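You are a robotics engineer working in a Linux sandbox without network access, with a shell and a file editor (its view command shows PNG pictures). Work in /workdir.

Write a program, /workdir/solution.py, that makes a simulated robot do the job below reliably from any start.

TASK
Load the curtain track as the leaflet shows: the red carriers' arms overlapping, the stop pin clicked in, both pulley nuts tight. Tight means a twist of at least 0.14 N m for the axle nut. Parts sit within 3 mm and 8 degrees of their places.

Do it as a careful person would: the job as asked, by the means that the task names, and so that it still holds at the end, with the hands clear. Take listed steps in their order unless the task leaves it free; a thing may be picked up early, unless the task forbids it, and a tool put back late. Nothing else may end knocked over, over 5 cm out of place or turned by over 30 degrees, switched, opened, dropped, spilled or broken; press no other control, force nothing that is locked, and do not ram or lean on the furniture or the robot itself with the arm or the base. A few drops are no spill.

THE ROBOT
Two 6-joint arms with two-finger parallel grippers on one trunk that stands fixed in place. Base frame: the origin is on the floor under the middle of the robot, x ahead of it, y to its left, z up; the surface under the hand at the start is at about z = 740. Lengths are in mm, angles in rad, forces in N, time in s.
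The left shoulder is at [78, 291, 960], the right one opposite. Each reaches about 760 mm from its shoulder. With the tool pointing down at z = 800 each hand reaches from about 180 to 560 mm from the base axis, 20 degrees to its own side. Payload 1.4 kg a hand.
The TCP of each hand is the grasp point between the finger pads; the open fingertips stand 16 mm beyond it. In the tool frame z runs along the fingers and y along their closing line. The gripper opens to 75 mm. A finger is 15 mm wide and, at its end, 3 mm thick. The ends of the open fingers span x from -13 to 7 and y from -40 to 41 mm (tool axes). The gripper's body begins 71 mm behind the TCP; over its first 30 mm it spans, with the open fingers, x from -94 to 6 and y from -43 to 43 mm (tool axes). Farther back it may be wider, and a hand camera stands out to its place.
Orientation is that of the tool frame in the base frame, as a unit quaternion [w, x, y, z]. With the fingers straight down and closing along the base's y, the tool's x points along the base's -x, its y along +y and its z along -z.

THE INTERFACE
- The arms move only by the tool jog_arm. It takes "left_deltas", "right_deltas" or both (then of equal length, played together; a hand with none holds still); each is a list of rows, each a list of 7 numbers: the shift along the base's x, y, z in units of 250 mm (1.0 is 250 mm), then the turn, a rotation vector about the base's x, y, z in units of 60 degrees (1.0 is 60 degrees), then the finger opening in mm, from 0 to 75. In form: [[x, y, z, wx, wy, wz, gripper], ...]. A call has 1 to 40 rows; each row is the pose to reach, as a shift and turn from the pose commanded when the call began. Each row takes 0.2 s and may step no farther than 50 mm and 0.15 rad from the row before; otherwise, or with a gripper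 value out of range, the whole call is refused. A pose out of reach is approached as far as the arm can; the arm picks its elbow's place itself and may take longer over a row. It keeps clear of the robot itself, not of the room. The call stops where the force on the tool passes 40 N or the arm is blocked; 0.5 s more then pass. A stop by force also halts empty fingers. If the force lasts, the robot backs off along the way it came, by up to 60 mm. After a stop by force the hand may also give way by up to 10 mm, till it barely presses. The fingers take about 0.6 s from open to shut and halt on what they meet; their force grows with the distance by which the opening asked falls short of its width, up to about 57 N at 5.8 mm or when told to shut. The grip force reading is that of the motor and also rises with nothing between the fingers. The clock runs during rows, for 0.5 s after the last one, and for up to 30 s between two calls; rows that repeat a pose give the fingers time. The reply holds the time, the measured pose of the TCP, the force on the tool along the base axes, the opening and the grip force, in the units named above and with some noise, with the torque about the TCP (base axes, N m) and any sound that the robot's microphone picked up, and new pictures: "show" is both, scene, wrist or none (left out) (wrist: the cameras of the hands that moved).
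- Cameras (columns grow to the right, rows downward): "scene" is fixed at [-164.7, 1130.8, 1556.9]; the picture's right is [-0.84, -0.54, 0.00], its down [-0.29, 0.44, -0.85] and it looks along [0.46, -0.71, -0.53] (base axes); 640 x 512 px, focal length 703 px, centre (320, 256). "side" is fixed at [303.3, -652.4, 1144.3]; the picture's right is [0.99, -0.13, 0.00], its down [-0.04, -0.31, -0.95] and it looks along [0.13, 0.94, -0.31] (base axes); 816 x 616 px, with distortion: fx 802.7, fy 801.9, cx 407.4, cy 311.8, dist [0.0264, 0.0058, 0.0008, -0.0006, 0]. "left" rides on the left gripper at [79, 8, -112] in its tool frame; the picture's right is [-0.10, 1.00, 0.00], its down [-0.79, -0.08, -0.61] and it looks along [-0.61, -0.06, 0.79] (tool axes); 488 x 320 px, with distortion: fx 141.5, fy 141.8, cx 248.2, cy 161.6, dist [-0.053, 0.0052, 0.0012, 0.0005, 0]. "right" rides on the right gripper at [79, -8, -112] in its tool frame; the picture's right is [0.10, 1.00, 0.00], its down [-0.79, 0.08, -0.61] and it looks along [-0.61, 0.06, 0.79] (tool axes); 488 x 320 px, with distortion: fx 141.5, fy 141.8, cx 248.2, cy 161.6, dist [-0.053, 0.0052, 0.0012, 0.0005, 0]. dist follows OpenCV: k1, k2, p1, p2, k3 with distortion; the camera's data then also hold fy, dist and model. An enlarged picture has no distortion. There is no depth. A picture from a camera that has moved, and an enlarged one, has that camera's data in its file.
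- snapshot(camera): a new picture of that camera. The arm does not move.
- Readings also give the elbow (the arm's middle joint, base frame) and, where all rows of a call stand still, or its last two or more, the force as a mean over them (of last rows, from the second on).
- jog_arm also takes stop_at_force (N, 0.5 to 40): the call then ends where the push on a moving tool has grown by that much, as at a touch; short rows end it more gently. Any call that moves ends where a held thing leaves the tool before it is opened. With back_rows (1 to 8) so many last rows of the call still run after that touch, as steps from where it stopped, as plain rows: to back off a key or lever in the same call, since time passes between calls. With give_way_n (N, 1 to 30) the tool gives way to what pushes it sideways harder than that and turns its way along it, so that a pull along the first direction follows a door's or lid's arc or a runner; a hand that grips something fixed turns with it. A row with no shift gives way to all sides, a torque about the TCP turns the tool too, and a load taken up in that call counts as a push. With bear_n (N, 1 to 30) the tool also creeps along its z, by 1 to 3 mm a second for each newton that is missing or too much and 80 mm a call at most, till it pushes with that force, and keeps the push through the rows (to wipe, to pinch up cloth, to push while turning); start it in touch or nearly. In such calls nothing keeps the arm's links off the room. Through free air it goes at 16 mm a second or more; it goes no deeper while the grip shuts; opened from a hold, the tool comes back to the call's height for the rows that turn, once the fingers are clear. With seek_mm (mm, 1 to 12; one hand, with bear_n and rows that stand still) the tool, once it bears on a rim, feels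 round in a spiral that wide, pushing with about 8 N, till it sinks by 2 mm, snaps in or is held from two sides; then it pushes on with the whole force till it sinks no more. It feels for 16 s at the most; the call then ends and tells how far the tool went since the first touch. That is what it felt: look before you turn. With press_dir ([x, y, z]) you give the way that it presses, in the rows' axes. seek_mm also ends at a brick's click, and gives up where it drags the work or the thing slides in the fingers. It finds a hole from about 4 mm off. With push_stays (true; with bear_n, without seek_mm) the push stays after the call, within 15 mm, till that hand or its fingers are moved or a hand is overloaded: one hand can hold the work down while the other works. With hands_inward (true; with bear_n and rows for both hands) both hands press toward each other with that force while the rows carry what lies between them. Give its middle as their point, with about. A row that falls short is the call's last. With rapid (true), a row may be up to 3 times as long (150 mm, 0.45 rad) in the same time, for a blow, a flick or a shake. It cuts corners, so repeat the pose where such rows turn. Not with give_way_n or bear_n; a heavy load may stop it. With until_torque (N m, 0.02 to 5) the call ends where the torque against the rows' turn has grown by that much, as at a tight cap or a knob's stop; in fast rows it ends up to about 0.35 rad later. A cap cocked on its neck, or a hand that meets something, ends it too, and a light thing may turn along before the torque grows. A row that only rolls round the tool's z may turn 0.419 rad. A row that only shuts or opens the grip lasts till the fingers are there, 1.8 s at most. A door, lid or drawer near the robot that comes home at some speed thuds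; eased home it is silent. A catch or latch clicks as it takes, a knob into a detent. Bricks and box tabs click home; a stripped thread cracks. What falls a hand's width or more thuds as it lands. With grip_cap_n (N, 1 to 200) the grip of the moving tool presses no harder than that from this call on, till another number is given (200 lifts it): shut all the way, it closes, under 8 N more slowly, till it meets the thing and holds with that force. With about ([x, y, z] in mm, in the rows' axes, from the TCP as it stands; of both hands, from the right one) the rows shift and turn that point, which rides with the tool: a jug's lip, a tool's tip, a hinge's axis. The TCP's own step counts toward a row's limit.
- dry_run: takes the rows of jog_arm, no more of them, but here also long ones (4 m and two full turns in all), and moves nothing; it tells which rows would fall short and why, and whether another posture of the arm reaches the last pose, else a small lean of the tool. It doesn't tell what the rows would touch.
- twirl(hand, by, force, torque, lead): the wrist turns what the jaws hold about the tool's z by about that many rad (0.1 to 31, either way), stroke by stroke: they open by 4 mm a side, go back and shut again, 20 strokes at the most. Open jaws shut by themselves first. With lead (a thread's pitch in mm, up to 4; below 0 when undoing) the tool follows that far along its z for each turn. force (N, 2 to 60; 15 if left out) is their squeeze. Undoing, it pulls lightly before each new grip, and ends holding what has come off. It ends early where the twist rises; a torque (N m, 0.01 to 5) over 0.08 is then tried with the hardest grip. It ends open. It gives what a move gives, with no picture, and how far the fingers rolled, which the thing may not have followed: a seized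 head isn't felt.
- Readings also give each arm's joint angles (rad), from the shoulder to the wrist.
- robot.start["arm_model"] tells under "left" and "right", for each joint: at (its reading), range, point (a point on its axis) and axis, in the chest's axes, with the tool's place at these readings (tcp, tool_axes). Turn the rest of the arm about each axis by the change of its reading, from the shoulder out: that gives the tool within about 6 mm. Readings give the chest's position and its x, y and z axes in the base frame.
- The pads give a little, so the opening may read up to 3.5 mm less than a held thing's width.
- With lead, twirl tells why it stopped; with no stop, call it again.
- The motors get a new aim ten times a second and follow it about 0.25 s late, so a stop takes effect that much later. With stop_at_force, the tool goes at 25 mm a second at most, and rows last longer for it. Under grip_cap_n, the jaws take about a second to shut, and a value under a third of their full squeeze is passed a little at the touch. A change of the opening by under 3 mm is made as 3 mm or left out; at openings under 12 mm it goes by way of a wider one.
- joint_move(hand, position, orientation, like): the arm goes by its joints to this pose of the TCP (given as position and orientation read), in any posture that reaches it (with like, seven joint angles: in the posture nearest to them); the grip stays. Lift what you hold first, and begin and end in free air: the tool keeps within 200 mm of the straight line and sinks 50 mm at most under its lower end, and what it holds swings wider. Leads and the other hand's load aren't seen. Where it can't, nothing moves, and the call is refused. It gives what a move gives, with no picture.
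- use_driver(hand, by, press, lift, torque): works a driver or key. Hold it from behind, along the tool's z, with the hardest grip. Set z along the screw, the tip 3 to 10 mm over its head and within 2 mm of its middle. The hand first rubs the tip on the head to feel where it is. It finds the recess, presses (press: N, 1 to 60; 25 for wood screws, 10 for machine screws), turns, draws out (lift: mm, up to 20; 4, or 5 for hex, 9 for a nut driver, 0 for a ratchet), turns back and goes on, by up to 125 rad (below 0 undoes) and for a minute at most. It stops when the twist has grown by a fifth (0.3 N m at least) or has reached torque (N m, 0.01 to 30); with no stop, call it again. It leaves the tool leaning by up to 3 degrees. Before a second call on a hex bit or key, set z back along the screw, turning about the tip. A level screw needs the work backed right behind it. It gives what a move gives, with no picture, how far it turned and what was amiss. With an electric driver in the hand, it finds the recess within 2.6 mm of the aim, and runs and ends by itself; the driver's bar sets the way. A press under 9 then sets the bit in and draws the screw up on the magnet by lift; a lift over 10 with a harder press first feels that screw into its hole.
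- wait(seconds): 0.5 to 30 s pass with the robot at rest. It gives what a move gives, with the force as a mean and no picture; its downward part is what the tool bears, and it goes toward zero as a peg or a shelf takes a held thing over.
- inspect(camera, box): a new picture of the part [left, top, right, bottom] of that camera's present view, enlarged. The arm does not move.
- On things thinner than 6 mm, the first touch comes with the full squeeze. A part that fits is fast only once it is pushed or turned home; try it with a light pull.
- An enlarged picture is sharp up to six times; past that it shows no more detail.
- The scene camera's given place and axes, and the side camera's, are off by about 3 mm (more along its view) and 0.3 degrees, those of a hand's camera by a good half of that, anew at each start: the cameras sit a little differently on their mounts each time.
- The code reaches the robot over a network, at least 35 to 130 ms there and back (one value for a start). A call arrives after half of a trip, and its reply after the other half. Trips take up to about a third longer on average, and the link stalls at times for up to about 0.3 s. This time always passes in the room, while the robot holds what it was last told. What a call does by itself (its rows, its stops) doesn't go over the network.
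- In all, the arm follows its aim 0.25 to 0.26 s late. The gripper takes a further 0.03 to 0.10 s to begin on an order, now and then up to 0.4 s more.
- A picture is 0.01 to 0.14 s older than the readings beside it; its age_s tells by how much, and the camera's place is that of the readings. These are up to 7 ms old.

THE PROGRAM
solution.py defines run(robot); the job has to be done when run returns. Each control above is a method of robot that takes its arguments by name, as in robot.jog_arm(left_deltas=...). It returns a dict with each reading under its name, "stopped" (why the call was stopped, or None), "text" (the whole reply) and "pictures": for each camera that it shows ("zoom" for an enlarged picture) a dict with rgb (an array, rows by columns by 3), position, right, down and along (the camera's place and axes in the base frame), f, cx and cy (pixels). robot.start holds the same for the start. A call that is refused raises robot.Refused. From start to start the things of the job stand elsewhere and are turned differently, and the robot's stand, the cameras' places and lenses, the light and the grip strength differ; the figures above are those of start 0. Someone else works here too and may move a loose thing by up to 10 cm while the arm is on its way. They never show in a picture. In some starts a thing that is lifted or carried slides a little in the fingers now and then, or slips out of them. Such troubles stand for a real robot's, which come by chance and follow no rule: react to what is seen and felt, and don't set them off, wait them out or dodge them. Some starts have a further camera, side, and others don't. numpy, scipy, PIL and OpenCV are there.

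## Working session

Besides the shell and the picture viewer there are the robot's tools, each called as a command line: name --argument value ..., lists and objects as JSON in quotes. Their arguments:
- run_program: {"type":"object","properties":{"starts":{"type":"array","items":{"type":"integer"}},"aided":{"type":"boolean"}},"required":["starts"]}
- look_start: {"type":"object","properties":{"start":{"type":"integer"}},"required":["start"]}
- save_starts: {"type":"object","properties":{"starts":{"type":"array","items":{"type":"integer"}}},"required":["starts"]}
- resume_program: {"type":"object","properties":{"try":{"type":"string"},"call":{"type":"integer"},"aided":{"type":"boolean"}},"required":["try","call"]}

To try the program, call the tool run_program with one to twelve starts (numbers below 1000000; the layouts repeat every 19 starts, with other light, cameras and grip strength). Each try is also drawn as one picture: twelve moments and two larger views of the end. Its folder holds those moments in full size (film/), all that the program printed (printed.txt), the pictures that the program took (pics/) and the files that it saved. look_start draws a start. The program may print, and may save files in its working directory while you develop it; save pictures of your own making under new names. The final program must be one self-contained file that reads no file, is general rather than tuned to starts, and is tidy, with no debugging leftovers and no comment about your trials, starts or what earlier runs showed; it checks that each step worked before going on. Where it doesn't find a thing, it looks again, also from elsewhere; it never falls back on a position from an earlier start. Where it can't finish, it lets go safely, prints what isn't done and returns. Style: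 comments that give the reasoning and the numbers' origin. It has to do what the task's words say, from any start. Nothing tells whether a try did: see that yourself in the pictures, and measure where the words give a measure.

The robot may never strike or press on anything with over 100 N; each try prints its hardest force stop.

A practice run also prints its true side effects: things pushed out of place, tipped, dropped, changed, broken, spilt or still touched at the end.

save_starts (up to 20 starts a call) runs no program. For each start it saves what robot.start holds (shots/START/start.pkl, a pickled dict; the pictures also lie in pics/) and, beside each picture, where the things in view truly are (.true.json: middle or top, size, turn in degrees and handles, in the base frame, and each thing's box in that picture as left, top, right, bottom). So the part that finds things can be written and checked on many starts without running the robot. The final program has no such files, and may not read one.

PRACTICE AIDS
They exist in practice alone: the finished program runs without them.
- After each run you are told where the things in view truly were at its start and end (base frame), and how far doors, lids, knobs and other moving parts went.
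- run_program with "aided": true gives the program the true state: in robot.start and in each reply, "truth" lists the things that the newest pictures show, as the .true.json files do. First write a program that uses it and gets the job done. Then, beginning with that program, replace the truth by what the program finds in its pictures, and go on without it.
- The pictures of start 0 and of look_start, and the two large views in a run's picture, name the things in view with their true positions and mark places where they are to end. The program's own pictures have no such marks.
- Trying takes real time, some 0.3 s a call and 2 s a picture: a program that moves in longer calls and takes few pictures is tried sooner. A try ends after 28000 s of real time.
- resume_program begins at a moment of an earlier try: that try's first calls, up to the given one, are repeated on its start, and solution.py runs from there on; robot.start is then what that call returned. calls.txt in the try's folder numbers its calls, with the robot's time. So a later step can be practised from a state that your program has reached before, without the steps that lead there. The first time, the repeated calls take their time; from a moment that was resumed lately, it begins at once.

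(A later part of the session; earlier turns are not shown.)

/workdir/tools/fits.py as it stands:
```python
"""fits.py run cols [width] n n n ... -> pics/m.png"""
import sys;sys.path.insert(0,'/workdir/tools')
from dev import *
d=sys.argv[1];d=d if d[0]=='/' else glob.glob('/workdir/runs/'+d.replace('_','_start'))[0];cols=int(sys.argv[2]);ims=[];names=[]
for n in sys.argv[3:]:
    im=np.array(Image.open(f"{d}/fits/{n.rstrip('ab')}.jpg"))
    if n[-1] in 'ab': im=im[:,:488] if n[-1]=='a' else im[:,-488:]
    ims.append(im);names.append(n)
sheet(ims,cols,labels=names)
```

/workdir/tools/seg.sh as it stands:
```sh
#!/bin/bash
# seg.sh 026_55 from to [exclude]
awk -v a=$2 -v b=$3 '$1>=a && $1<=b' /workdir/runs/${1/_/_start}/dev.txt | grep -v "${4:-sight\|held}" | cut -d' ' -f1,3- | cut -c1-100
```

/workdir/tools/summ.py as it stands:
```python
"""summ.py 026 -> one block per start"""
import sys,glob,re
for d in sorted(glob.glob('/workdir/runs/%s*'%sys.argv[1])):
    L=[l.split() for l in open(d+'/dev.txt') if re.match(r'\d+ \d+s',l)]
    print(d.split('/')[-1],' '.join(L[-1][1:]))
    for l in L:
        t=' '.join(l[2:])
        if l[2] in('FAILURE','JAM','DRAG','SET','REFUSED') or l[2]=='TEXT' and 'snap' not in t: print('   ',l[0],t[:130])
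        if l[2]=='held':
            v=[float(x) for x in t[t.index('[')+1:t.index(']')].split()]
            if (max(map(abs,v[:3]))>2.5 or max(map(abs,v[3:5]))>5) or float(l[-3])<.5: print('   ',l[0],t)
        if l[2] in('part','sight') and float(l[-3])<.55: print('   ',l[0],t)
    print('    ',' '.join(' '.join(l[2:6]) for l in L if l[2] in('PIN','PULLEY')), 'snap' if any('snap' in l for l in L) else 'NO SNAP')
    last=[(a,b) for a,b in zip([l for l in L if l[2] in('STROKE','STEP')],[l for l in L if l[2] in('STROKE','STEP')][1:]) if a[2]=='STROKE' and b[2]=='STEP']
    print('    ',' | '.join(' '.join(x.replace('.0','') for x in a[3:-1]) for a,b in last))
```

run_program --starts '[57,58,60,62,63,65,66,67,71,72,73,75]'

```text
start 57: the program ran to its end; ended at 1431 s after 1150 calls; force stops 0; side effects: none; picture: runs/028_start57/film.png
truly, at the start (base frame, mm): curtain glider middle [396.0, 128.0, 767.0], turned -94.0 degrees; curtain glider middle [530.0, 42.0, 767.0], turned -124.0 degrees; curtain glider middle [379.0, -7.0, 767.0], turned -107.0 degrees; curtain glider middle [425.0, -102.0, 767.0], turned -67.0 degrees; master carrier middle [389.0, 289.0, 767.0], turned -71.0 degrees; master carrier middle [488.0, 268.0, 767.0], turned 110.0 degrees; curtain glider middle [498.0, 176.0, 767.0], turned -58.0 degrees; curtain glider middle [444.0, 110.0, 767.0], turned -72.0 degrees; curtain glider middle [597.0, 22.0, 767.0], turned -90.0 degrees; curtain glider middle [531.0, -55.0, 767.0], turned -66.0 degrees; cord pulley middle [548.0, 445.0, 747.0], turned -102.0 degrees; cord pulley middle [548.0, 562.0, 747.0], turned -108.0 degrees; stop pin middle [602.0, -130.0, 763.0], turned -90.0 degrees; axle nut middle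 [418.0, 365.0, 747.0], turned -178.0 degrees; axle nut middle [383.0, 453.0, 747.0], turned -176.0 degrees
truly, at the end (base frame, mm): curtain glider middle [577.0, 358.0, 808.0], turned -91.0 degrees; curtain glider middle [576.0, 297.0, 808.0], turned -90.0 degrees; curtain glider middle [577.0, 146.0, 808.0], turned -90.0 degrees; curtain glider middle [576.0, 84.0, 808.0], turned -90.0 degrees; master carrier middle [578.0, 247.0, 808.0], turned -90.0 degrees; master carrier middle [578.0, 226.0, 808.0], turned 89.0 degrees; curtain glider middle [577.0, 388.0, 808.0], turned -91.0 degrees; curtain glider middle [577.0, 328.0, 808.0], turned -90.0 degrees; curtain glider middle [577.0, 177.0, 808.0], turned -90.0 degrees; curtain glider middle [577.0, 115.0, 808.0], turned -91.0 degrees; cord pulley middle [629.0, 85.0, 788.0], turned -87.0 degrees; cord pulley middle [629.0, 375.0, 788.0], turned -137.0 degrees; stop pin middle [577.0, 66.0, 793.0], turned -34.0 degrees; axle nut middle [629.0, 85.0, 803.0], turned 152.0 degrees; axle nut middle [629.0, 375.0, 803.0], turned 164.0 degrees
The curtain track is loaded.

start 58: the program ran to its end; ended at 879 s after 825 calls; force stops 0; side effects: none; picture: runs/028_start58/film.png
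truly, at the start (base frame, mm): curtain glider middle [520.0, 177.0, 767.0], turned -106.0 degrees; curtain glider middle [375.0, 124.0, 767.0], turned -105.0 degrees; curtain glider middle [389.0, 55.0, 767.0], turned -76.0 degrees; curtain glider middle [408.0, -43.0, 767.0], turned -120.0 degrees; master carrier middle [375.0, 223.0, 767.0], turned -99.0 degrees; master carrier middle [540.0, 262.0, 767.0], turned 119.0 degrees; curtain glider middle [471.0, 139.0, 767.0], turned -72.0 degrees; curtain glider middle [552.0, 21.0, 767.0], turned -123.0 degrees; curtain glider middle [453.0, 18.0, 767.0], turned -102.0 degrees; curtain glider middle [506.0, -35.0, 767.0], turned -103.0 degrees; cord pulley middle [529.0, 397.0, 747.0], turned -100.0 degrees; cord pulley middle [534.0, 502.0, 747.0], turned -73.0 degrees; stop pin middle [602.0, -130.0, 763.0], turned -90.0 degrees; axle nut middle [406.0, 340.0, 747.0], turned -171.0 degrees; axle nut middle [421.0, 460.0, 747.0], turned 167.0 degrees
truly, at the end (base frame, mm): curtain glider middle [577.0, 389.0, 808.0], turned -90.0 degrees; curtain glider middle [577.0, 329.0, 808.0], turned -89.0 degrees; curtain glider middle [577.0, 297.0, 808.0], turned -90.0 degrees; curtain glider middle [578.0, 84.0, 808.0], turned -91.0 degrees; master carrier middle [577.0, 248.0, 808.0], turned -90.0 degrees; master carrier middle [578.0, 227.0, 808.0], turned 91.0 degrees; curtain glider middle [576.0, 359.0, 808.0], turned -89.0 degrees; curtain glider middle [577.0, 177.0, 808.0], turned -91.0 degrees; curtain glider middle [578.0, 146.0, 808.0], turned -90.0 degrees; curtain glider middle [577.0, 114.0, 808.0], turned -91.0 degrees; cord pulley middle [529.0, 397.0, 747.0], turned -100.0 degrees; cord pulley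 middle [629.0, 375.0, 788.0], turned -98.0 degrees; stop pin middle [577.0, 66.0, 795.0], turned -30.0 degrees; axle nut middle [406.0, 340.0, 747.0], turned -171.0 degrees; axle nut middle [421.0, 460.0, 747.0], turned 167.0 degrees
pulley 1: the pulley is not to be seen on the track
pulley 1: the pulley is not to be seen on the track
pulley 1: the pulley is not to be seen on the track
pulley 1: the pulley is not to be seen on the track
pulley 1: the pulley is not to be seen on the track
Not done: pulley 1, pulley 2, axle nut 1, axle nut 2, last check of the runners' places

start 60: the program ran to its end; ended at 914 s after 831 calls; force stops 0; side effects: none; picture: runs/028_start60/film.png
truly, at the start (base frame, mm): curtain glider middle [475.0, 214.0, 767.0], turned -82.0 degrees; curtain glider middle [531.0, 34.0, 767.0], turned -77.0 degrees; curtain glider middle [412.0, 0.0, 767.0], turned -106.0 degrees; curtain glider middle [514.0, -124.0, 767.0], turned -118.0 degrees; master carrier middle [415.0, 245.0, 767.0], turned -115.0 degrees; master carrier middle [536.0, 208.0, 767.0], turned 98.0 degrees; curtain glider middle [495.0, 124.0, 767.0], turned -88.0 degrees; curtain glider middle [407.0, 171.0, 767.0], turned -58.0 degrees; curtain glider middle [525.0, -22.0, 767.0], turned -119.0 degrees; curtain glider middle [433.0, 59.0, 767.0], turned -128.0 degrees; cord pulley middle [572.0, 436.0, 747.0], turned -96.0 degrees; cord pulley middle [462.0, 514.0, 747.0], turned -84.0 degrees; stop pin middle [602.0, -130.0, 763.0], turned -90.0 degrees; axle nut middle [376.0, 344.0, 747.0], turned -156.0 degrees; axle nut middle [405.0, 405.0, 747.0], turned -153.0 degrees
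truly, at the end (base frame, mm): curtain glider middle [576.0, 389.0, 808.0], turned -90.0 degrees; curtain glider middle [577.0, 178.0, 808.0], turned -91.0 degrees; curtain glider middle [577.0, 147.0, 808.0], turned -91.0 degrees; curtain glider middle [578.0, 85.0, 808.0], turned -90.0 degrees; master carrier middle [577.0, 247.0, 808.0], turned -90.0 degrees; master carrier middle [577.0, 227.0, 808.0], turned 89.0 degrees; curtain glider middle [577.0, 328.0, 808.0], turned -90.0 degrees; curtain glider middle [577.0, 359.0, 808.0], turned -90.0 degrees; curtain glider middle [577.0, 115.0, 808.0], turned -90.0 degrees; curtain glider middle [578.0, 297.0, 808.0], turned -91.0 degrees; cord pulley middle [651.0, 294.0, 747.0], turned -106.0 degrees; cord pulley middle [628.0, 375.0, 788.0], turned -109.0 degrees; stop pin middle [577.0, 66.0, 793.0], turned -43.0 degrees; axle nut middle [376.0, 344.0, 747.0], turned -156.0 degrees; axle nut middle [405.0, 405.0, 747.0], turned -153.0 degrees
pulley 2: the left arm was stopped: stopped in row 7 (left hand): the held thing left the tool; the commanded pose is now the measured one
pulley 2: no pulley is to be seen
pulley 2: no pulley is to be seen
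pulley 2: no pulley is to be seen
pulley 2: no pulley is to be seen
Not done: pulley 2, axle nut 1, axle nut 2, last check of the runners' places

start 62: the program ran to its end; ended at 1499 s after 1170 calls; force stops 0; side effects: none; picture: runs/028_start62/film.png
truly, at the start (base frame, mm): curtain glider middle [413.0, 160.0, 767.0], turned -105.0 degrees; curtain glider middle [362.0, 52.0, 767.0], turned -93.0 degrees; curtain glider middle [535.0, 50.0, 767.0], turned -73.0 degrees; curtain glider middle [454.0, -145.0, 767.0], turned -110.0 degrees; master carrier middle [405.0, 241.0, 767.0], turned -66.0 degrees; master carrier middle [516.0, 256.0, 767.0], turned 63.0 degrees; curtain glider middle [490.0, 142.0, 767.0], turned -101.0 degrees; curtain glider middle [449.0, 69.0, 767.0], turned -78.0 degrees; curtain glider middle [588.0, -48.0, 767.0], turned -79.0 degrees; curtain glider middle [463.0, 17.0, 767.0], turned -95.0 degrees; cord pulley middle [519.0, 374.0, 747.0], turned -110.0 degrees; cord pulley middle [582.0, 515.0, 747.0], turned -72.0 degrees; stop pin middle [602.0, -130.0, 763.0], turned -90.0 degrees; axle nut middle [422.0, 394.0, 747.0], turned -155.0 degrees; axle nut middle [371.0, 454.0, 747.0], turned 148.0 degrees
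truly, at the end (base frame, mm): curtain glider middle [576.0, 389.0, 808.0], turned -90.0 degrees; curtain glider middle [578.0, 297.0, 808.0], turned -90.0 degrees; curtain glider middle [578.0, 178.0, 808.0], turned -89.0 degrees; curtain glider middle [576.0, 85.0, 808.0], turned -90.0 degrees; master carrier middle [578.0, 247.0, 808.0], turned -91.0 degrees; master carrier middle [577.0, 227.0, 808.0], turned 89.0 degrees; curtain glider middle [576.0, 359.0, 808.0], turned -90.0 degrees; curtain glider middle [577.0, 328.0, 808.0], turned -89.0 degrees; curtain glider middle [578.0, 116.0, 808.0], turned -91.0 degrees; curtain glider middle [577.0, 146.0, 808.0], turned -90.0 degrees; cord pulley middle [629.0, 85.0, 788.0], turned -110.0 degrees; cord pulley middle [629.0, 375.0, 788.0], turned -79.0 degrees; stop pin middle [577.0, 66.0, 793.0], turned -37.0 degrees; axle nut middle [629.0, 85.0, 803.0], turned 172.0 degrees; axle nut middle [629.0, 375.0, 803.0], turned 122.0 degrees
The curtain track is loaded.

start 63: the program ran to its end; ended at 1509 s after 1256 calls; force stops 0; side effects: none; picture: runs/028_start63/film.png
truly, at the start (base frame, mm): curtain glider middle [530.0, 226.0, 767.0], turned -87.0 degrees; curtain glider middle [422.0, 53.0, 767.0], turned -105.0 degrees; curtain glider middle [415.0, -14.0, 767.0], turned -81.0 degrees; curtain glider middle [421.0, -115.0, 767.0], turned -68.0 degrees; master carrier middle [476.0, 401.0, 767.0], turned -71.0 degrees; master carrier middle [402.0, 238.0, 767.0], turned 72.0 degrees; curtain glider middle [430.0, 130.0, 767.0], turned -113.0 degrees; curtain glider middle [489.0, 168.0, 767.0], turned -104.0 degrees; curtain glider middle [518.0, 81.0, 767.0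], turned -88.0 degrees; curtain glider middle [522.0, -30.0, 767.0], turned -102.0 degrees; cord pulley middle [556.0, 454.0, 747.0], turned -54.0 degrees; cord pulley middle [436.0, 518.0, 747.0], turned -67.0 degrees; stop pin middle [602.0, -130.0, 763.0], turned -90.0 degrees; axle nut middle [384.0, 368.0, 747.0], turned 174.0 degrees; axle nut middle [387.0, 454.0, 747.0], turned 151.0 degrees
truly, at the end (base frame, mm): curtain glider middle [577.0, 389.0, 808.0], turned -89.0 degrees; curtain glider middle [577.0, 177.0, 808.0], turned -89.0 degrees; curtain glider middle [577.0, 146.0, 808.0], turned -90.0 degrees; curtain glider middle [577.0, 86.0, 808.0], turned -90.0 degrees; master carrier middle [578.0, 247.0, 808.0], turned -90.0 degrees; master carrier middle [578.0, 227.0, 808.0], turned 90.0 degrees; curtain glider middle [577.0, 327.0, 808.0], turned -90.0 degrees; curtain glider middle [577.0, 358.0, 808.0], turned -93.0 degrees; curtain glider middle [577.0, 296.0, 808.0], turned -91.0 degrees; curtain glider middle [578.0, 116.0, 808.0], turned -90.0 degrees; cord pulley middle [629.0, 85.0, 788.0], turned -23.0 degrees; cord pulley middle [629.0, 375.0, 788.0], turned -98.0 degrees; stop pin middle [577.0, 66.0, 793.0], turned -32.0 degrees; axle nut middle [629.0, 85.0, 803.0], turned 148.0 degrees; axle nut middle [629.0, 375.0, 803.0], turned 137.0 degrees
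pulley 1: the left arm was stopped: stopped in row 6 (left hand): the held thing left the tool; the commanded pose is now the measured one
The curtain track is loaded.

start 65: the program ran to its end; ended at 1457 s after 1238 calls; force stops 0; side effects: none; picture: runs/028_start65/film.png
truly, at the start (base frame, mm): curtain glider middle [524.0, 66.0, 767.0], turned -92.0 degrees; curtain glider middle [384.0, 116.0, 767.0], turned -73.0 degrees; curtain glider middle [390.0, 39.0, 767.0], turned -66.0 degrees; curtain glider middle [417.0, -122.0, 767.0], turned -91.0 degrees; master carrier middle [519.0, 278.0, 767.0], turned -90.0 degrees; master carrier middle [472.0, 316.0, 767.0], turned 92.0 degrees; curtain glider middle [461.0, 191.0, 767.0], turned -115.0 degrees; curtain glider middle [602.0, 13.0, 767.0], turned -111.0 degrees; curtain glider middle [548.0, -72.0, 767.0], turned -122.0 degrees; curtain glider middle [481.0, -120.0, 767.0], turned -78.0 degrees; cord pulley middle [574.0, 472.0, 747.0], turned -77.0 degrees; cord pulley middle [474.0, 440.0, 747.0], turned -103.0 degrees; stop pin middle [602.0, -130.0, 763.0], turned -90.0 degrees; axle nut middle [404.0, 412.0, 747.0], turned 155.0 degrees; axle nut middle [379.0, 361.0, 747.0], turned -163.0 degrees
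truly, at the end (base frame, mm): curtain glider middle [576.0, 328.0, 808.0], turned -91.0 degrees; curtain glider middle [577.0, 358.0, 808.0], turned -90.0 degrees; curtain glider middle [577.0, 297.0, 808.0], turned -89.0 degrees; curtain glider middle [576.0, 84.0, 808.0], turned -90.0 degrees; master carrier middle [578.0, 246.0, 808.0], turned -90.0 degrees; master carrier middle [578.0, 226.0, 808.0], turned 89.0 degrees; curtain glider middle [577.0, 389.0, 808.0], turned -91.0 degrees; curtain glider middle [578.0, 177.0, 808.0], turned -90.0 degrees; curtain glider middle [577.0, 146.0, 808.0], turned -90.0 degrees; curtain glider middle [578.0, 115.0, 808.0], turned -90.0 degrees; cord pulley middle [629.0, 375.0, 788.0], turned -76.0 degrees; cord pulley middle [630.0, 85.0, 788.0], turned -128.0 degrees; stop pin middle [577.0, 66.0, 793.0], turned -36.0 degrees; axle nut middle [629.0, 375.0, 803.0], turned 128.0 degrees; axle nut middle [629.0, 85.0, 803.0], turned 175.0 degrees
The curtain track is loaded.

start 66: the program ran to its end; ended at 1385 s after 1149 calls; force stops 0; side effects: none; picture: runs/028_start66/film.png
truly, at the start (base frame, mm): curtain glider middle [474.0, 198.0, 767.0], turned -73.0 degrees; curtain glider middle [523.0, 112.0, 767.0], turned -125.0 degrees; curtain glider middle [371.0, 110.0, 767.0], turned -63.0 degrees; curtain glider middle [486.0, -136.0, 767.0], turned -109.0 degrees; master carrier middle [399.0, 269.0, 767.0], turned -110.0 degrees; master carrier middle [605.0, 215.0, 767.0], turned 83.0 degrees; curtain glider middle [436.0, 135.0, 767.0], turned -91.0 degrees; curtain glider middle [420.0, 193.0, 767.0], turned -102.0 degrees; curtain glider middle [409.0, 13.0, 767.0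], turned -81.0 degrees; curtain glider middle [528.0, 25.0, 767.0], turned -100.0 degrees; cord pulley middle [536.0, 425.0, 747.0], turned -83.0 degrees; cord pulley middle [514.0, 506.0, 747.0], turned -97.0 degrees; stop pin middle [602.0, -130.0, 763.0], turned -90.0 degrees; axle nut middle [429.0, 343.0, 747.0], turned -176.0 degrees; axle nut middle [383.0, 450.0, 747.0], turned -173.0 degrees
truly, at the end (base frame, mm): curtain glider middle [577.0, 388.0, 808.0], turned -90.0 degrees; curtain glider middle [577.0, 297.0, 808.0], turned -89.0 degrees; curtain glider middle [577.0, 177.0, 808.0], turned -90.0 degrees; curtain glider middle [577.0, 85.0, 808.0], turned -91.0 degrees; master carrier middle [578.0, 248.0, 808.0], turned -90.0 degrees; master carrier middle [578.0, 227.0, 808.0], turned 90.0 degrees; curtain glider middle [577.0, 328.0, 808.0], turned -90.0 degrees; curtain glider middle [576.0, 358.0, 808.0], turned -90.0 degrees; curtain glider middle [577.0, 115.0, 808.0], turned -92.0 degrees; curtain glider middle [577.0, 146.0, 808.0], turned -90.0 degrees; cord pulley middle [629.0, 85.0, 788.0], turned -73.0 degrees; cord pulley middle [629.0, 375.0, 788.0], turned -116.0 degrees; stop pin middle [577.0, 66.0, 793.0], turned -34.0 degrees; axle nut middle [629.0, 85.0, 803.0], turned 164.0 degrees; axle nut middle [629.0, 375.0, 803.0], turned 160.0 degrees
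The curtain track is loaded.

start 67: the program ran to its end; ended at 1554 s after 1279 calls; force stops 0; side effects: none; picture: runs/028_start67/film.png
truly, at the start (base frame, mm): curtain glider middle [409.0, 134.0, 767.0], turned -95.0 degrees; curtain glider middle [396.0, 64.0, 767.0], turned -112.0 degrees; curtain glider middle [530.0, -115.0, 767.0], turned -86.0 degrees; curtain glider middle [372.0, -88.0, 767.0], turned -106.0 degrees; master carrier middle [389.0, 238.0, 767.0], turned -84.0 degrees; master carrier middle [542.0, 242.0, 767.0], turned 114.0 degrees; curtain glider middle [485.0, 178.0, 767.0], turned -105.0 degrees; curtain glider middle [496.0, 91.0, 767.0], turned -58.0 degrees; curtain glider middle [438.0, -25.0, 767.0], turned -72.0 degrees; curtain glider middle [514.0, -10.0, 767.0], turned -121.0 degrees; cord pulley middle [571.0, 485.0, 747.0], turned -68.0 degrees; cord pulley middle [540.0, 413.0, 747.0], turned -90.0 degrees; stop pin middle [602.0, -130.0, 763.0], turned -90.0 degrees; axle nut middle [407.0, 361.0, 747.0], turned -162.0 degrees; axle nut middle [404.0, 449.0, 747.0], turned -173.0 degrees
truly, at the end (base frame, mm): curtain glider middle [576.0, 358.0, 808.0], turned -91.0 degrees; curtain glider middle [578.0, 297.0, 808.0], turned -90.0 degrees; curtain glider middle [576.0, 84.0, 808.0], turned -90.0 degrees; curtain glider middle [577.0, 115.0, 808.0], turned -90.0 degrees; master carrier middle [577.0, 247.0, 808.0], turned -92.0 degrees; master carrier middle [577.0, 227.0, 808.0], turned 88.0 degrees; curtain glider middle [577.0, 389.0, 808.0], turned -90.0 degrees; curtain glider middle [577.0, 328.0, 808.0], turned -89.0 degrees; curtain glider middle [578.0, 146.0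, 808.0], turned -89.0 degrees; curtain glider middle [577.0, 177.0, 808.0], turned -91.0 degrees; cord pulley middle [629.0, 375.0, 788.0], turned -84.0 degrees; cord pulley middle [630.0, 85.0, 788.0], turned -90.0 degrees; stop pin middle [577.0, 66.0, 793.0], turned -32.0 degrees; axle nut middle [629.0, 85.0, 803.0], turned 171.0 degrees; axle nut middle [629.0, 375.0, 803.0], turned 167.0 degrees
axle nut 2: the left arm cannot follow its path
The curtain track is loaded.

start 71: the program ran to its end; ended at 1363 s after 1142 calls; force stops 0; side effects: none; picture: runs/028_start71/film.png
truly, at the start (base frame, mm): curtain glider middle [466.0, 263.0, 767.0], turned -65.0 degrees; curtain glider middle [436.0, 205.0, 767.0], turned -89.0 degrees; curtain glider middle [422.0, -25.0, 767.0], turned -113.0 degrees; curtain glider middle [517.0, -123.0, 767.0], turned -79.0 degrees; master carrier middle [390.0, 276.0, 767.0], turned -64.0 degrees; master carrier middle [532.0, 205.0, 767.0], turned 61.0 degrees; curtain glider middle [431.0, 135.0, 767.0], turned -117.0 degrees; curtain glider middle [502.0, 69.0, 767.0], turned -106.0 degrees; curtain glider middle [535.0, -36.0, 767.0], turned -123.0 degrees; curtain glider middle [442.0, 47.0, 767.0], turned -92.0 degrees; cord pulley middle [513.0, 380.0, 747.0], turned -117.0 degrees; cord pulley middle [595.0, 479.0, 747.0], turned -103.0 degrees; stop pin middle [602.0, -130.0, 763.0], turned -90.0 degrees; axle nut middle [399.0, 345.0, 747.0], turned -160.0 degrees; axle nut middle [412.0, 416.0, 747.0], turned 169.0 degrees
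truly, at the end (base frame, mm): curtain glider middle [576.0, 389.0, 808.0], turned -90.0 degrees; curtain glider middle [577.0, 358.0, 808.0], turned -89.0 degrees; curtain glider middle [577.0, 146.0, 808.0], turned -91.0 degrees; curtain glider middle [576.0, 84.0, 808.0], turned -90.0 degrees; master carrier middle [577.0, 247.0, 808.0], turned -91.0 degrees; master carrier middle [577.0, 227.0, 808.0], turned 89.0 degrees; curtain glider middle [578.0, 328.0, 808.0], turned -89.0 degrees; curtain glider middle [577.0, 297.0, 808.0], turned -90.0 degrees; curtain glider middle [576.0, 115.0, 808.0], turned -90.0 degrees; curtain glider middle [576.0, 178.0, 808.0], turned -90.0 degrees; cord pulley middle [629.0, 85.0, 788.0], turned -138.0 degrees; cord pulley middle [629.0, 375.0, 788.0], turned -103.0 degrees; stop pin middle [577.0, 66.0, 793.0], turned -25.0 degrees; axle nut middle [629.0, 85.0, 803.0], turned 172.0 degrees; axle nut middle [629.0, 375.0, 803.0], turned 159.0 degrees
The curtain track is loaded.

start 72: the program ran to its end; ended at 1356 s after 1117 calls; force stops 0; side effects: none; picture: runs/028_start72/film.png
truly, at the start (base frame, mm): curtain glider middle [377.0, 166.0, 767.0], turned -65.0 degrees; curtain glider middle [372.0, 78.0, 767.0], turned -96.0 degrees; curtain glider middle [399.0, -4.0, 767.0], turned -79.0 degrees; curtain glider middle [516.0, -127.0, 767.0], turned -77.0 degrees; master carrier middle [413.0, 257.0, 767.0], turned -89.0 degrees; master carrier middle [531.0, 227.0, 767.0], turned 88.0 degrees; curtain glider middle [432.0, 141.0, 767.0], turned -118.0 degrees; curtain glider middle [491.0, 50.0, 767.0], turned -80.0 degrees; curtain glider middle [557.0, -53.0, 767.0],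 turned -107.0 degrees; curtain glider middle [456.0, -10.0, 767.0], turned -68.0 degrees; cord pulley middle [518.0, 385.0, 747.0], turned -98.0 degrees; cord pulley middle [505.0, 504.0, 747.0], turned -59.0 degrees; stop pin middle [602.0, -130.0, 763.0], turned -90.0 degrees; axle nut middle [371.0, 337.0, 747.0], turned -146.0 degrees; axle nut middle [404.0, 536.0, 747.0], turned -163.0 degrees
truly, at the end (base frame, mm): curtain glider middle [576.0, 389.0, 808.0], turned -90.0 degrees; curtain glider middle [577.0, 327.0, 808.0], turned -90.0 degrees; curtain glider middle [577.0, 179.0, 808.0], turned -90.0 degrees; curtain glider middle [576.0, 84.0, 808.0], turned -90.0 degrees; master carrier middle [577.0, 248.0, 808.0], turned -90.0 degrees; master carrier middle [577.0, 228.0, 808.0], turned 90.0 degrees; curtain glider middle [576.0, 358.0, 808.0], turned -90.0 degrees; curtain glider middle [577.0, 297.0, 808.0], turned -90.0 degrees; curtain glider middle [576.0, 119.0, 808.0], turned -90.0 degrees; curtain glider middle [577.0, 149.0, 808.0], turned -90.0 degrees; cord pulley middle [630.0, 85.0, 788.0], turned -151.0 degrees; cord pulley middle [630.0, 375.0, 788.0], turned -77.0 degrees; stop pin middle [577.0, 66.0, 794.0], turned -36.0 degrees; axle nut middle [671.0, 115.0, 747.0], turned 172.0 degrees; axle nut middle [629.0, 375.0, 803.0], turned 165.0 degrees
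runner 9 (a glider): the left arm was stopped: stopped in row 6 (left hand): the held thing left the tool; the commanded pose is now the measured one
axle nut 2: a nut is no longer where it was
axle nut 2: the nut is not to be seen on the track
axle nut 2: the nut is not to be seen on the track
axle nut 2: the nut is not to be seen on the track
axle nut 2: the nut is not to be seen on the track
Not done: axle nut 2, last check of the runners' places

start 73: the program ran to its end; ended at 1523 s after 1231 calls; force stops 0; side effects: none; picture: runs/028_start73/film.png
truly, at the start (base frame, mm): curtain glider middle [521.0, 222.0, 767.0], turned -112.0 degrees; curtain glider middle [516.0, 30.0, 767.0], turned -85.0 degrees; curtain glider middle [379.0, 46.0, 767.0], turned -121.0 degrees; curtain glider middle [363.0, -95.0, 767.0], turned -96.0 degrees; master carrier middle [383.0, 257.0, 767.0], turned -108.0 degrees; master carrier middle [457.0, 244.0, 767.0], turned 101.0 degrees; curtain glider middle [436.0, 149.0, 767.0], turned -115.0 degrees; curtain glider middle [483.0, 87.0, 767.0], turned -110.0 degrees; curtain glider middle [571.0, -72.0, 767.0], turned -81.0 degrees; curtain glider middle [521.0, -134.0, 767.0], turned -122.0 degrees; cord pulley middle [523.0, 413.0, 747.0], turned -73.0 degrees; cord pulley middle [400.0, 359.0, 747.0], turned -95.0 degrees; stop pin middle [602.0, -130.0, 763.0], turned -90.0 degrees; axle nut middle [426.0, 433.0, 747.0], turned -165.0 degrees; axle nut middle [370.0, 454.0, 747.0], turned -170.0 degrees
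truly, at the end (base frame, mm): curtain glider middle [576.0, 389.0, 808.0], turned -91.0 degrees; curtain glider middle [578.0, 177.0, 808.0], turned -91.0 degrees; curtain glider middle [578.0, 297.0, 808.0], turned -90.0 degrees; curtain glider middle [577.0, 115.0, 808.0], turned -90.0 degrees; master carrier middle [578.0, 247.0, 808.0], turned -90.0 degrees; master carrier middle [578.0, 226.0, 808.0], turned 90.0 degrees; curtain glider middle [577.0, 358.0, 808.0], turned -91.0 degrees; curtain glider middle [577.0, 327.0, 808.0], turned -89.0 degrees; curtain glider middle [578.0, 146.0, 808.0], turned -90.0 degrees; curtain glider middle [576.0, 84.0, 808.0], turned -90.0 degrees; cord pulley middle [629.0, 375.0, 788.0], turned -81.0 degrees; cord pulley middle [630.0, 85.0, 788.0], turned -96.0 degrees; stop pin middle [577.0, 66.0, 793.0], turned -35.0 degrees; axle nut middle [629.0, 85.0, 803.0], turned 170.0 degrees; axle nut middle [629.0, 375.0, 803.0], turned 176.0 degrees
The curtain track is loaded.

start 75: the program ran to its end; ended at 1149 s after 985 calls; force stops 0; side effects: none; picture: runs/028_start75/film.png
truly, at the start (base frame, mm): curtain glider middle [506.0, 207.0, 767.0], turned -89.0 degrees; curtain glider middle [522.0, -28.0, 767.0], turned -110.0 degrees; curtain glider middle [405.0, 87.0, 767.0], turned -93.0 degrees; curtain glider middle [528.0, 53.0, 767.0], turned -86.0 degrees; master carrier middle [366.0, 257.0, 767.0], turned -93.0 degrees; master carrier middle [476.0, 278.0, 767.0], turned 67.0 degrees; curtain glider middle [460.0, 131.0, 767.0], turned -125.0 degrees; curtain glider middle [382.0, 165.0, 767.0], turned -97.0 degrees; curtain glider middle [450.0, 50.0, 767.0], turned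 -95.0 degrees; curtain glider middle [518.0, -118.0, 767.0], turned -94.0 degrees; cord pulley middle [485.0, 383.0, 747.0], turned -90.0 degrees; cord pulley middle [606.0, 534.0, 747.0], turned -59.0 degrees; stop pin middle [602.0, -130.0, 763.0], turned -90.0 degrees; axle nut middle [374.0, 353.0, 747.0], turned -157.0 degrees; axle nut middle [416.0, 408.0, 747.0], turned -179.0 degrees
truly, at the end (base frame, mm): 
axle nut 2: the left arm was stopped: stopped in row 2 (left hand): the held thing left the tool; the commanded pose is now the measured one
axle nut 2: the nut is not to be seen on the track
axle nut 2: the nut is not to be seen on the track
axle nut 2: the nut is not to be seen on the track
axle nut 2: the nut is not to be seen on the track
Not done: axle nut 2, last check of the runners' places
```

```bash
cd /workdir && cp solution.py /tmp/solution_028.py; python tools/summ.py 028 | grep -v TEXT | cut -c1-110 | uniq -f1 | awk '/JAM/{j++;next} /^028/{if(NR>1)print "    jams",j; j=0} {print}'
```

```text
028_start57 1431s END real 1731 cpu 216
     PIN [-0.0 21.0 32.9] PULLEY [52.0 329.8 39.4] PULLEY [51.9 40.1 39.7] snap
     [5 3 1 7 8 17 14 20 24 33 25 19 7 17 26] | [1 3 6 5 5 9 12 7 15 24 26 31]
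    jams 1
028_start58 879s END real 1243 cpu 177
    471 SET DOWN [497.1 54.8 740.0] -179.89
    790 part [-0.3 0.2 -5.2 -0.1 -0.2 0.0] 0.19 149 #353
    792 part [0.3 -0.4 19.0 0.0 0.6 0.0] 0.28 174 #355
    792 FAILURE the pulley is not to be seen on the track
    797 part [0.2 0.1 -2.4 -0.1 1.5 -0.0] 0.23 152 #357
    799 part [0.3 0.2 20.6 0.4 0.6 0.0] 0.25 178 #359
    799 FAILURE the pulley is not to be seen on the track
    804 part [-0.9 -0.4 -5.4 -0.3 -2.9 0.0] 0.21 133 #361
    806 part [0.0 0.0 0.6 0.1 -0.5 -0.0] 0.33 90 #363
    806 FAILURE the pulley is not to be seen on the track
    811 part [-0.5 0.0 -4.7 -0.1 -0.6 0.0] 0.17 147 #365
    813 part [0.0 -0.1 0.2 0.1 0.6 0.0] 0.30 90 #367
    813 FAILURE the pulley is not to be seen on the track
    818 part [-0.3 -0.2 -5.0 -0.0 -1.0 0.0] 0.17 147 #369
    820 part [0.2 0.1 0.2 0.1 0.1 -0.0] 0.31 91 #371
    820 FAILURE the pulley is not to be seen on the track
     PIN [-0.0 21.0 35.1] NO SNAP
     
    jams 1
028_start60 914s END real 1265 cpu 186
    736 FAILURE the left arm was stopped: stopped in row 7 (left hand): the held thing left the tool; the comm
    760 FAILURE no pulley is to be seen
     PIN [0.1 21.0 33.0] PULLEY [52.0 330.3 39.4] snap
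     
    jams 0
028_start62 1499s END real 1741 cpu 210
    470 SET DOWN [500.5 -3.5 740.0] -0.01
     PIN [0.1 21.0 32.9] PULLEY [52.0 329.7 39.4] PULLEY [51.9 39.8 39.8] snap
     [1 7 6 7 16 19 21 25 26 14 29] | [11 24 25 21 7 34 33]
    jams 0
028_start63 1509s END real 1786 cpu 222
    333 held [0.1 3.5 -1.0 4.5 0.0 -0.3] 0.81 276 #146
    697 held [0.1 0.1 1.8 -0.3 1.5 0.0] 0.46 51 #326
    697 held [-1.6 -0.5 1.0 -2.4 7.8 -0.1] 0.61 69 #327
    754 FAILURE the left arm was stopped: stopped in row 6 (left hand): the held thing left the tool; the comm
    857 held [-0.3 -0.1 -3.5 0.2 0.5 0.0] 0.89 125 #397
    861 held [-0.0 0.1 -2.9 -0.3 2.0 0.1] 0.81 129 #399
     PIN [-0.1 21.1 33.1] PULLEY [52.0 329.8 39.4] PULLEY [52.0 40.2 39.8] snap
     [3 5 2 2 7 11 17 23 30 32] | [8 19 37 23 16 4 26]
    jams 2
028_start65 1456s END real 1727 cpu 216
     PIN [-0.0 21.1 33.1] PULLEY [52.0 330.2 39.8] PULLEY [51.9 39.8 39.5] snap
     [2 4 5 4 2 3 8 13 21 16 31 46] | [11 34 49]
    jams 1
028_start66 1385s END real 1682 cpu 211
    328 SET DOWN [501.3 215.9 740.0] 179.95
    924 sight left [-0.0 0.0 -0.0 -0.0 -0.0 0.0] 0.22 330 #400
     PIN [0.1 21.0 32.9] PULLEY [52.0 329.9 39.5] PULLEY [51.9 39.9 39.6] snap
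     [1 3 2 13 14 10 16 12 26 28] | [19 8 20 32 25 15 5 33]
    jams 0
028_start67 1554s END real 1806 cpu 217
    1024 FAILURE the left arm cannot follow its path
     PIN [0.1 21.0 33.0] PULLEY [52.0 330.1 39.7] PULLEY [51.9 39.9 39.6] snap
     [5 0 3 5 13 12 16 26 25 38] | [16 36 37]
    jams 1
028_start71 1363s END real 1671 cpu 214
    413 held [-0.1 -3.7 -0.8 -4.7 0.4 0.4] 0.78 196 #206
    501 SET DOWN [499.9 -11.8 740.0] 0.13
     PIN [0.1 20.9 32.9] PULLEY [52.0 330.2 39.5] PULLEY [52.0 40.3 39.7] snap
     [5 5 7 8 12 16 14 16 24 25 36 34] | [26 43]
    jams 0
028_start72 1356s END real 1619 cpu 211
    536 FAILURE the left arm was stopped: stopped in row 6 (left hand): the held thing left the tool; the comm
    617 SET DOWN [499.2 -8.0 740.0] 0.31
    1004 part [0.4 0.2 0.0 0.0 0.0 0.0] 0.00 116 #407
    1004 FAILURE a nut is no longer where it was
    1085 part [-0.0 -0.1 5.7 0.4 -0.0 0.0] 0.04 78 #432
    1089 part [0.1 -0.2 6.3 0.1 0.1 0.0] 0.04 145 #434
    1091 part [-0.0 0.0 -3.8 -0.0 0.0 -0.0] 0.10 70 #436
    1091 FAILURE the nut is not to be seen on the track
    1096 part [-0.2 -0.2 -3.6 0.4 0.1 0.0] 0.11 129 #438
    1098 part [-0.1 -0.0 -9.2 -0.1 -0.2 -0.0] 0.15 59 #440
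    1098 FAILURE the nut is not to be seen on the track
    1103 part [-0.2 -0.3 -3.3 0.2 0.1 0.0] 0.11 121 #442
    1105 part [-0.1 0.1 -9.1 -0.1 -0.1 -0.0] 0.16 57 #444
    1105 FAILURE the nut is not to be seen on the track
    1110 part [-0.1 -0.3 -3.4 0.2 0.1 0.0] 0.12 121 #446
    1112 part [-0.1 -0.1 -9.1 -0.0 -0.1 -0.0] 0.19 57 #448
    1112 FAILURE the nut is not to be seen on the track
     PIN [0.1 21.0 32.9] PULLEY [52.0 330.1 39.4] PULLEY [52.0 40.2 40.1] snap
     [5 4 3 2 6 12 12 18 20 29 27] | [4]
    jams 0
028_start73 1523s END real 1767 cpu 208
    372 held [0.2 1.2 -4.7 1.5 -0.0 0.2] 0.82 328 #172
    591 held [1.4 -0.2 3.0 -0.3 0.1 -0.2] 0.83 191 #275
     PIN [0.1 21.0 32.9] PULLEY [52.0 330.4 39.5] PULLEY [51.8 39.7 40.0] snap
     [5 3 4 12 17 14 24 30 22 19 8 28] | [12 20 33 29]
    jams 1
028_start75 1149s END real 1469 cpu 198
    920 FAILURE the left arm was stopped: stopped in row 2 (left hand): the held thing left the tool; the comm
    953 part [-0.7 -0.7 -5.3 0.1 -0.3 -0.0] 0.15 57 #410
    957 part [-0.2 0.2 -6.8 -0.2 -0.6 -0.0] 0.18 126 #412
    959 part [0.2 -0.2 19.9 -0.1 0.3 -0.0] 0.37 71 #414
    959 FAILURE the nut is not to be seen on the track
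    964 part [-0.1 -0.2 -3.6 -0.0 0.4 0.0] 0.27 127 #416
    966 part [-0.2 -0.4 -3.1 -0.1 -0.1 -0.0] 0.43 71 #418
    966 FAILURE the nut is not to be seen on the track
    971 part [-0.2 -0.2 -3.8 0.1 0.4 0.0] 0.29 125 #420
    973 part [-0.0 0.2 -3.9 -0.1 0.4 0.0] 0.41 72 #422
    973 FAILURE the nut is not to be seen on the track
    978 part [-0.1 -0.2 -3.9 0.1 0.8 0.0] 0.25 135 #424
    980 part [-0.1 0.1 -4.0 0.1 0.3 0.0] 0.35 72 #426
    980 FAILURE the nut is not to be seen on the track
     PIN [0.0 21.0 32.9] PULLEY [52.0 330.4 39.6] PULLEY [52.0 40.1 39.6] snap
     [2 0 3 4 7 16 20 27 23 31] | [-1]
```

```bash
cd /workdir && awk '/STEP stop pin/{on=1} /STEP runners/{on=0} on' runs/028_start58/dev.txt | grep -v "sight\|held" | cut -d' ' -f1,3- | cut -c1-90 | tail -32; echo; tools/seg.sh 028_72 1036 1085; echo; tools/seg.sh 028_75 895 953;  python tools/fits.py 028_58 2 352b 353 363 351
```

```text
679   move 6 [-0.6 -0.7 -0.3] [-2.1 -0.4 -0.5] 
681 AT [21.5 -177.7 73.2] [-0.5 -2.1] -5.28 
682   move 2 [-1.2 -0.0 -0.4] [1.7 1.6 -0.8] 
683   move 12 [1.8 -1.4 2.7] [0.9 -0.1 -0.1] 
685 AT [3.5 14.7 75.7] [-0.1 -0.1] 53.99 
686   move 4 [1.1 -1.0 1.5] [-0.2 -1.4 -0.9] 
688   aim 2 [-0.6 0.4 -0.3] [0.6 -0.3 -0.5] 
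690 AT [-0.3 14.8 61.3] [-0.4 -0.2] 55.62 
691   move 3 [3.0 -1.5 1.1] [-2.8 -2.1 0.3] 
692   aim 1 [0.8 0.1 0.6] [-1.2 -0.7 0.0] 
694 AT [0.9 18.7 57.5] [0.4 -0.3] 54.20 
695   move 4 [-0.0 -0.1 0.7] [0.6 0.1 0.3] 
697 AT [0.6 17.5 47.5] [-0.5 -0.2] 54.84 
698   fingers 0 18.30 
699   move 3 [0.7 -1.5 1.0] [-0.3 -1.1 0.3] 
701   aim 2 [-0.3 -0.7 1.7] [-0.9 0.2 0.0] 
703 AT [-0.1 20.2 45.2] [-0.5 -1.6] 55.06 
704   move 4 [-0.1 -1.0 3.6] [-3.0 -2.5 0.4] 
706 AT [0.1 20.5 45.1] [-0.1 -0.7] 54.74 
707   move 3 [-0.2 -0.3 -1.0] [-1.8 -1.0 3.2] 
709 AT [0.2 20.7 44.7] [-0.0 -0.4] 54.63 
710   move 2 [-0.0 -0.3 -3.9] [-0.8 -0.2 5.9] 
712 AT [0.2 20.9 41.4] [-0.0 -0.2] 54.54 
713   move 2 [-0.4 -0.1 -7.2] [1.3 0.3 10.0] 
715 AT [0.3 21.4 35.1] [-0.1 -0.6] 54.60 
716   move 3 [0.8 -0.7 0.7] [-1.8 0.9 -3.3] 
717   fingers 30.00 30.30 
718   move 5 [0.0 0.2 -1.1] [0.7 1.6 -0.6] 
719   move 2 [0.5 -0.2 -1.0] [-0.9 -0.6 -1.0] 
720   move 4 [-1.5 0.1 -6.6] [0.2 0.3 0.2] 
722 part [-0.0 0.2 0.0 -0.4 -0.1 0.0] 0.83 69 #319
722 PIN [-0.0 21.0 35.1] 

1036   fingers 0 25.20 
1037   move 6 [-0.5 0.5 1.1] [0.1 -0.1 -1.3] 
1039 AT [-160.5 227.2 71.8] [0.4 0.6] -0.86 
1040   move 4 [-1.3 -0.2 0.7] [0.7 0.1 -1.1] 
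1041   move 12 [-3.4 0.7 -1.7] [-0.5 0.5 0.4] 
1043 AT [49.1 40.4 81.8] [-0.4 0.0] -8.85 
1044   move 3 [-2.0 0.8 -1.4] [-1.0 1.1 -0.4] 
1045   aim 1 [0.3 -0.8 0.8] [-1.2 1.0 -0.5] 
1047 AT [52.0 39.1 72.9] [-0.2 0.3] -9.13 
1048   move 3 [-0.7 0.6 1.6] [-1.3 0.6 0.0] 
1048   aim 0 [-0.8 0.6 1.5] [-1.3 0.6 0.0] 
1050 AT [51.3 39.8 66.5] [-0.3 0.0] -8.88 
1051   move 9 [-0.2 0.5 -2.3] [-0.9 0.4 2.1] 
1053 AT [51.8 40.1 62.6] [0.2 -0.3] -28.32 
1054   fingers 38.00 37.70 
1055   move 3 [0.5 -0.3 -2.5] [-1.1 1.0 0.5] 
1056   move 4 [1.6 0.8 -4.7] [-1.2 0.6 -0.1] 
1058 part [-0.0 -0.2 -0.0 0.3 0.1 0.0] 0.81 127 #428
1060 part [0.1 -0.1 -0.2 -0.2 0.1 -0.0] 0.79 153 #430
1060 NUT [52.0 39.7 62.4] 62.38 
1061   move 7 [2.7 0.5 2.8] [1.4 -0.2 0.0] 
1062   aim 1 [1.3 -0.8 1.8] [1.7 0.4 0.0] 
1063   fingers 0 0.00 
1064   move 12 [-11.8 -2.1 -10.2] [-3.0 -0.3 0.7] 
1064 STROKE [1.0] 0.00 
1065   fingers 38.00 37.70 
1066   move 13 [1.0 2.0 0.9] [-1.7 0.5 -0.6] 
1066   aim 0 [1.1 1.9 0.9] [-1.7 0.5 -0.6] 
1067   fingers 0 0.30 
1068   move 12 [-8.2 3.8 -12.1] [-3.8 1.3 1.3] 
1068 STROKE [0.0] 0.30 
1069   fingers 38.00 35.70 
1070   move 12 [0.7 1.7 1.1] [-2.8 2.4 0.6] 
1070   aim 0 [0.7 1.7 1.1] [-2.8 2.4 0.6] 
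1071   fingers 0 1.00 
1072   move 12 [-5.7 2.1 -6.6] [-2.3 -0.4 1.4] 
1072 STROKE [4.0] 0.00 
1073   fingers 38.00 23.50 
1074   move 13 [0.6 -0.2 0.6] [1.2 -0.3 0.9] 
1074   aim 0 [0.7 -0.3 0.6] [1.2 -0.3 0.9] 
1075   fingers 0 0.00 
1076   move 12 [-8.0 3.1 -5.9] [-1.9 -0.2 0.0] 
1076 STROKE [4.0] 0.00 
1077   fingers 38.00 17.30 
1078   move 13 [2.3 0.9 1.0] [-0.3 -0.1 0.5] 
1080   aim 2 [0.6 1.0 -1.4] [2.1 -0.6 -0.1] 
1081   fingers 0 0.00 
1082   move 12 [-6.2 2.2 -6.6] [0.3 -1.4 -0.3] 
1082 STROKE [4.0] 0.00 
1083   fingers 38.00 19.00 
1085 part [-0.0 -0.1 5.7 0.4 -0.0 0.0] 0.04 78 #432

896 AT [52.1 41.9 69.4] [0.1 0.0] -25.11 
899   aim 3 [0.3 0.3 -2.0] [2.8 -2.0 -0.1] 
901 AT [52.3 40.1 70.6] [0.1 0.3] -25.90 
902   move 3 [-0.8 1.4 0.4] [0.6 -0.1 0.3] 
905   aim 3 [-0.7 0.4 1.4] [2.3 -0.8 -0.5] 
907 AT [51.6 40.6 65.8] [0.2 0.6] -25.09 
908   move 9 [-1.5 -0.4 -3.2] [0.7 0.8 1.2] 
910 AT [51.8 40.0 62.6] [0.2 -0.3] -44.70 
911   fingers 38.00 38.50 
912   move 3 [-0.4 -0.0 -2.4] [1.4 -0.5 0.6] 
913   move 4 [0.4 -0.2 -0.6] [-2.2 1.1 -0.1] 
915 part [-0.0 0.0 -0.0 0.3 0.1 0.0] 0.91 145 #402
917 part [-0.0 0.0 0.0 -0.0 0.0 0.0] 0.90 160 #404
917 NUT [51.9 40.0 62.7] 62.66 
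918   move 7 [0.5 -0.0 0.9] [-3.1 2.9 0.7] 
918   aim 0 [0.5 -0.1 0.9] [-3.1 2.9 0.7] 
922   fingers 8.00 7.90 
924   move 3 [0.8 0.2 -0.2] [-1.4 0.5 -0.2] 
925   move 7 [-1.5 0.0 -3.5] [3.1 -0.4 -0.1] 
927 part [-0.2 -0.0 0.1 -0.3 0.0 -0.0] 0.89 146 #406
929 part [-0.0 -0.0 -0.0 -0.1 0.0 -0.0] 0.89 161 #408
929 NUT [51.8 40.0 62.7] 62.73 
930   move 7 [1.6 -2.1 3.9] [0.5 -1.4 0.7] 
931   aim 1 [0.9 -0.1 -1.0] [-1.8 1.4 -0.9] 
932   fingers 0 0.00 
933   move 12 [-15.5 -5.6 -10.7] [-3.9 -0.6 0.5] 
933 STROKE [1.0] 0.00 
934   fingers 38.00 37.80 
935   move 13 [0.3 -2.7 1.0] [-2.8 2.5 0.6] 
936   aim 1 [1.1 -1.0 0.1] [-1.5 1.6 0.4] 
937   fingers 0 0.00 
938   move 12 [-12.8 -8.3 -4.3] [-3.7 -0.2 2.0] 
938 STROKE [3.0] 0.00 
939   fingers 38.00 37.80 
940   move 13 [1.1 -1.8 1.8] [-1.9 1.3 0.2] 
940   aim 0 [1.1 -1.8 1.8] [-1.9 1.3 0.2] 
941   fingers 0 0.00 
942   move 12 [-15.0 -3.8 -7.2] [-3.9 -0.5 2.3] 
942 STROKE [-2.0] 0.00 
943   fingers 38.00 37.80 
944   move 13 [-0.1 -1.1 1.4] [-3.5 1.8 0.5] 
944   aim 0 [-0.1 -1.2 1.4] [-3.5 1.8 0.5] 
945   fingers 0 0.00 
946   move 12 [-7.5 0.7 -7.9] [-4.0 0.3 0.7] 
946 STROKE [1.0] 0.00 
947   fingers 38.00 23.40 
948   move 13 [0.3 0.4 1.1] [-2.3 1.1 0.0] 
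948   aim 0 [0.3 0.3 1.1] [-2.3 1.1 0.0] 
949   fingers 0 0.00 
950   move 12 [-8.6 1.0 -6.6] [-0.5 0.6 0.8] 
950 STROKE [-1.0] 0.00 
951   fingers 38.00 22.00 
953 part [-0.7 -0.7 -5.3 0.1 -0.3 -0.0] 0.15 57 #410
```

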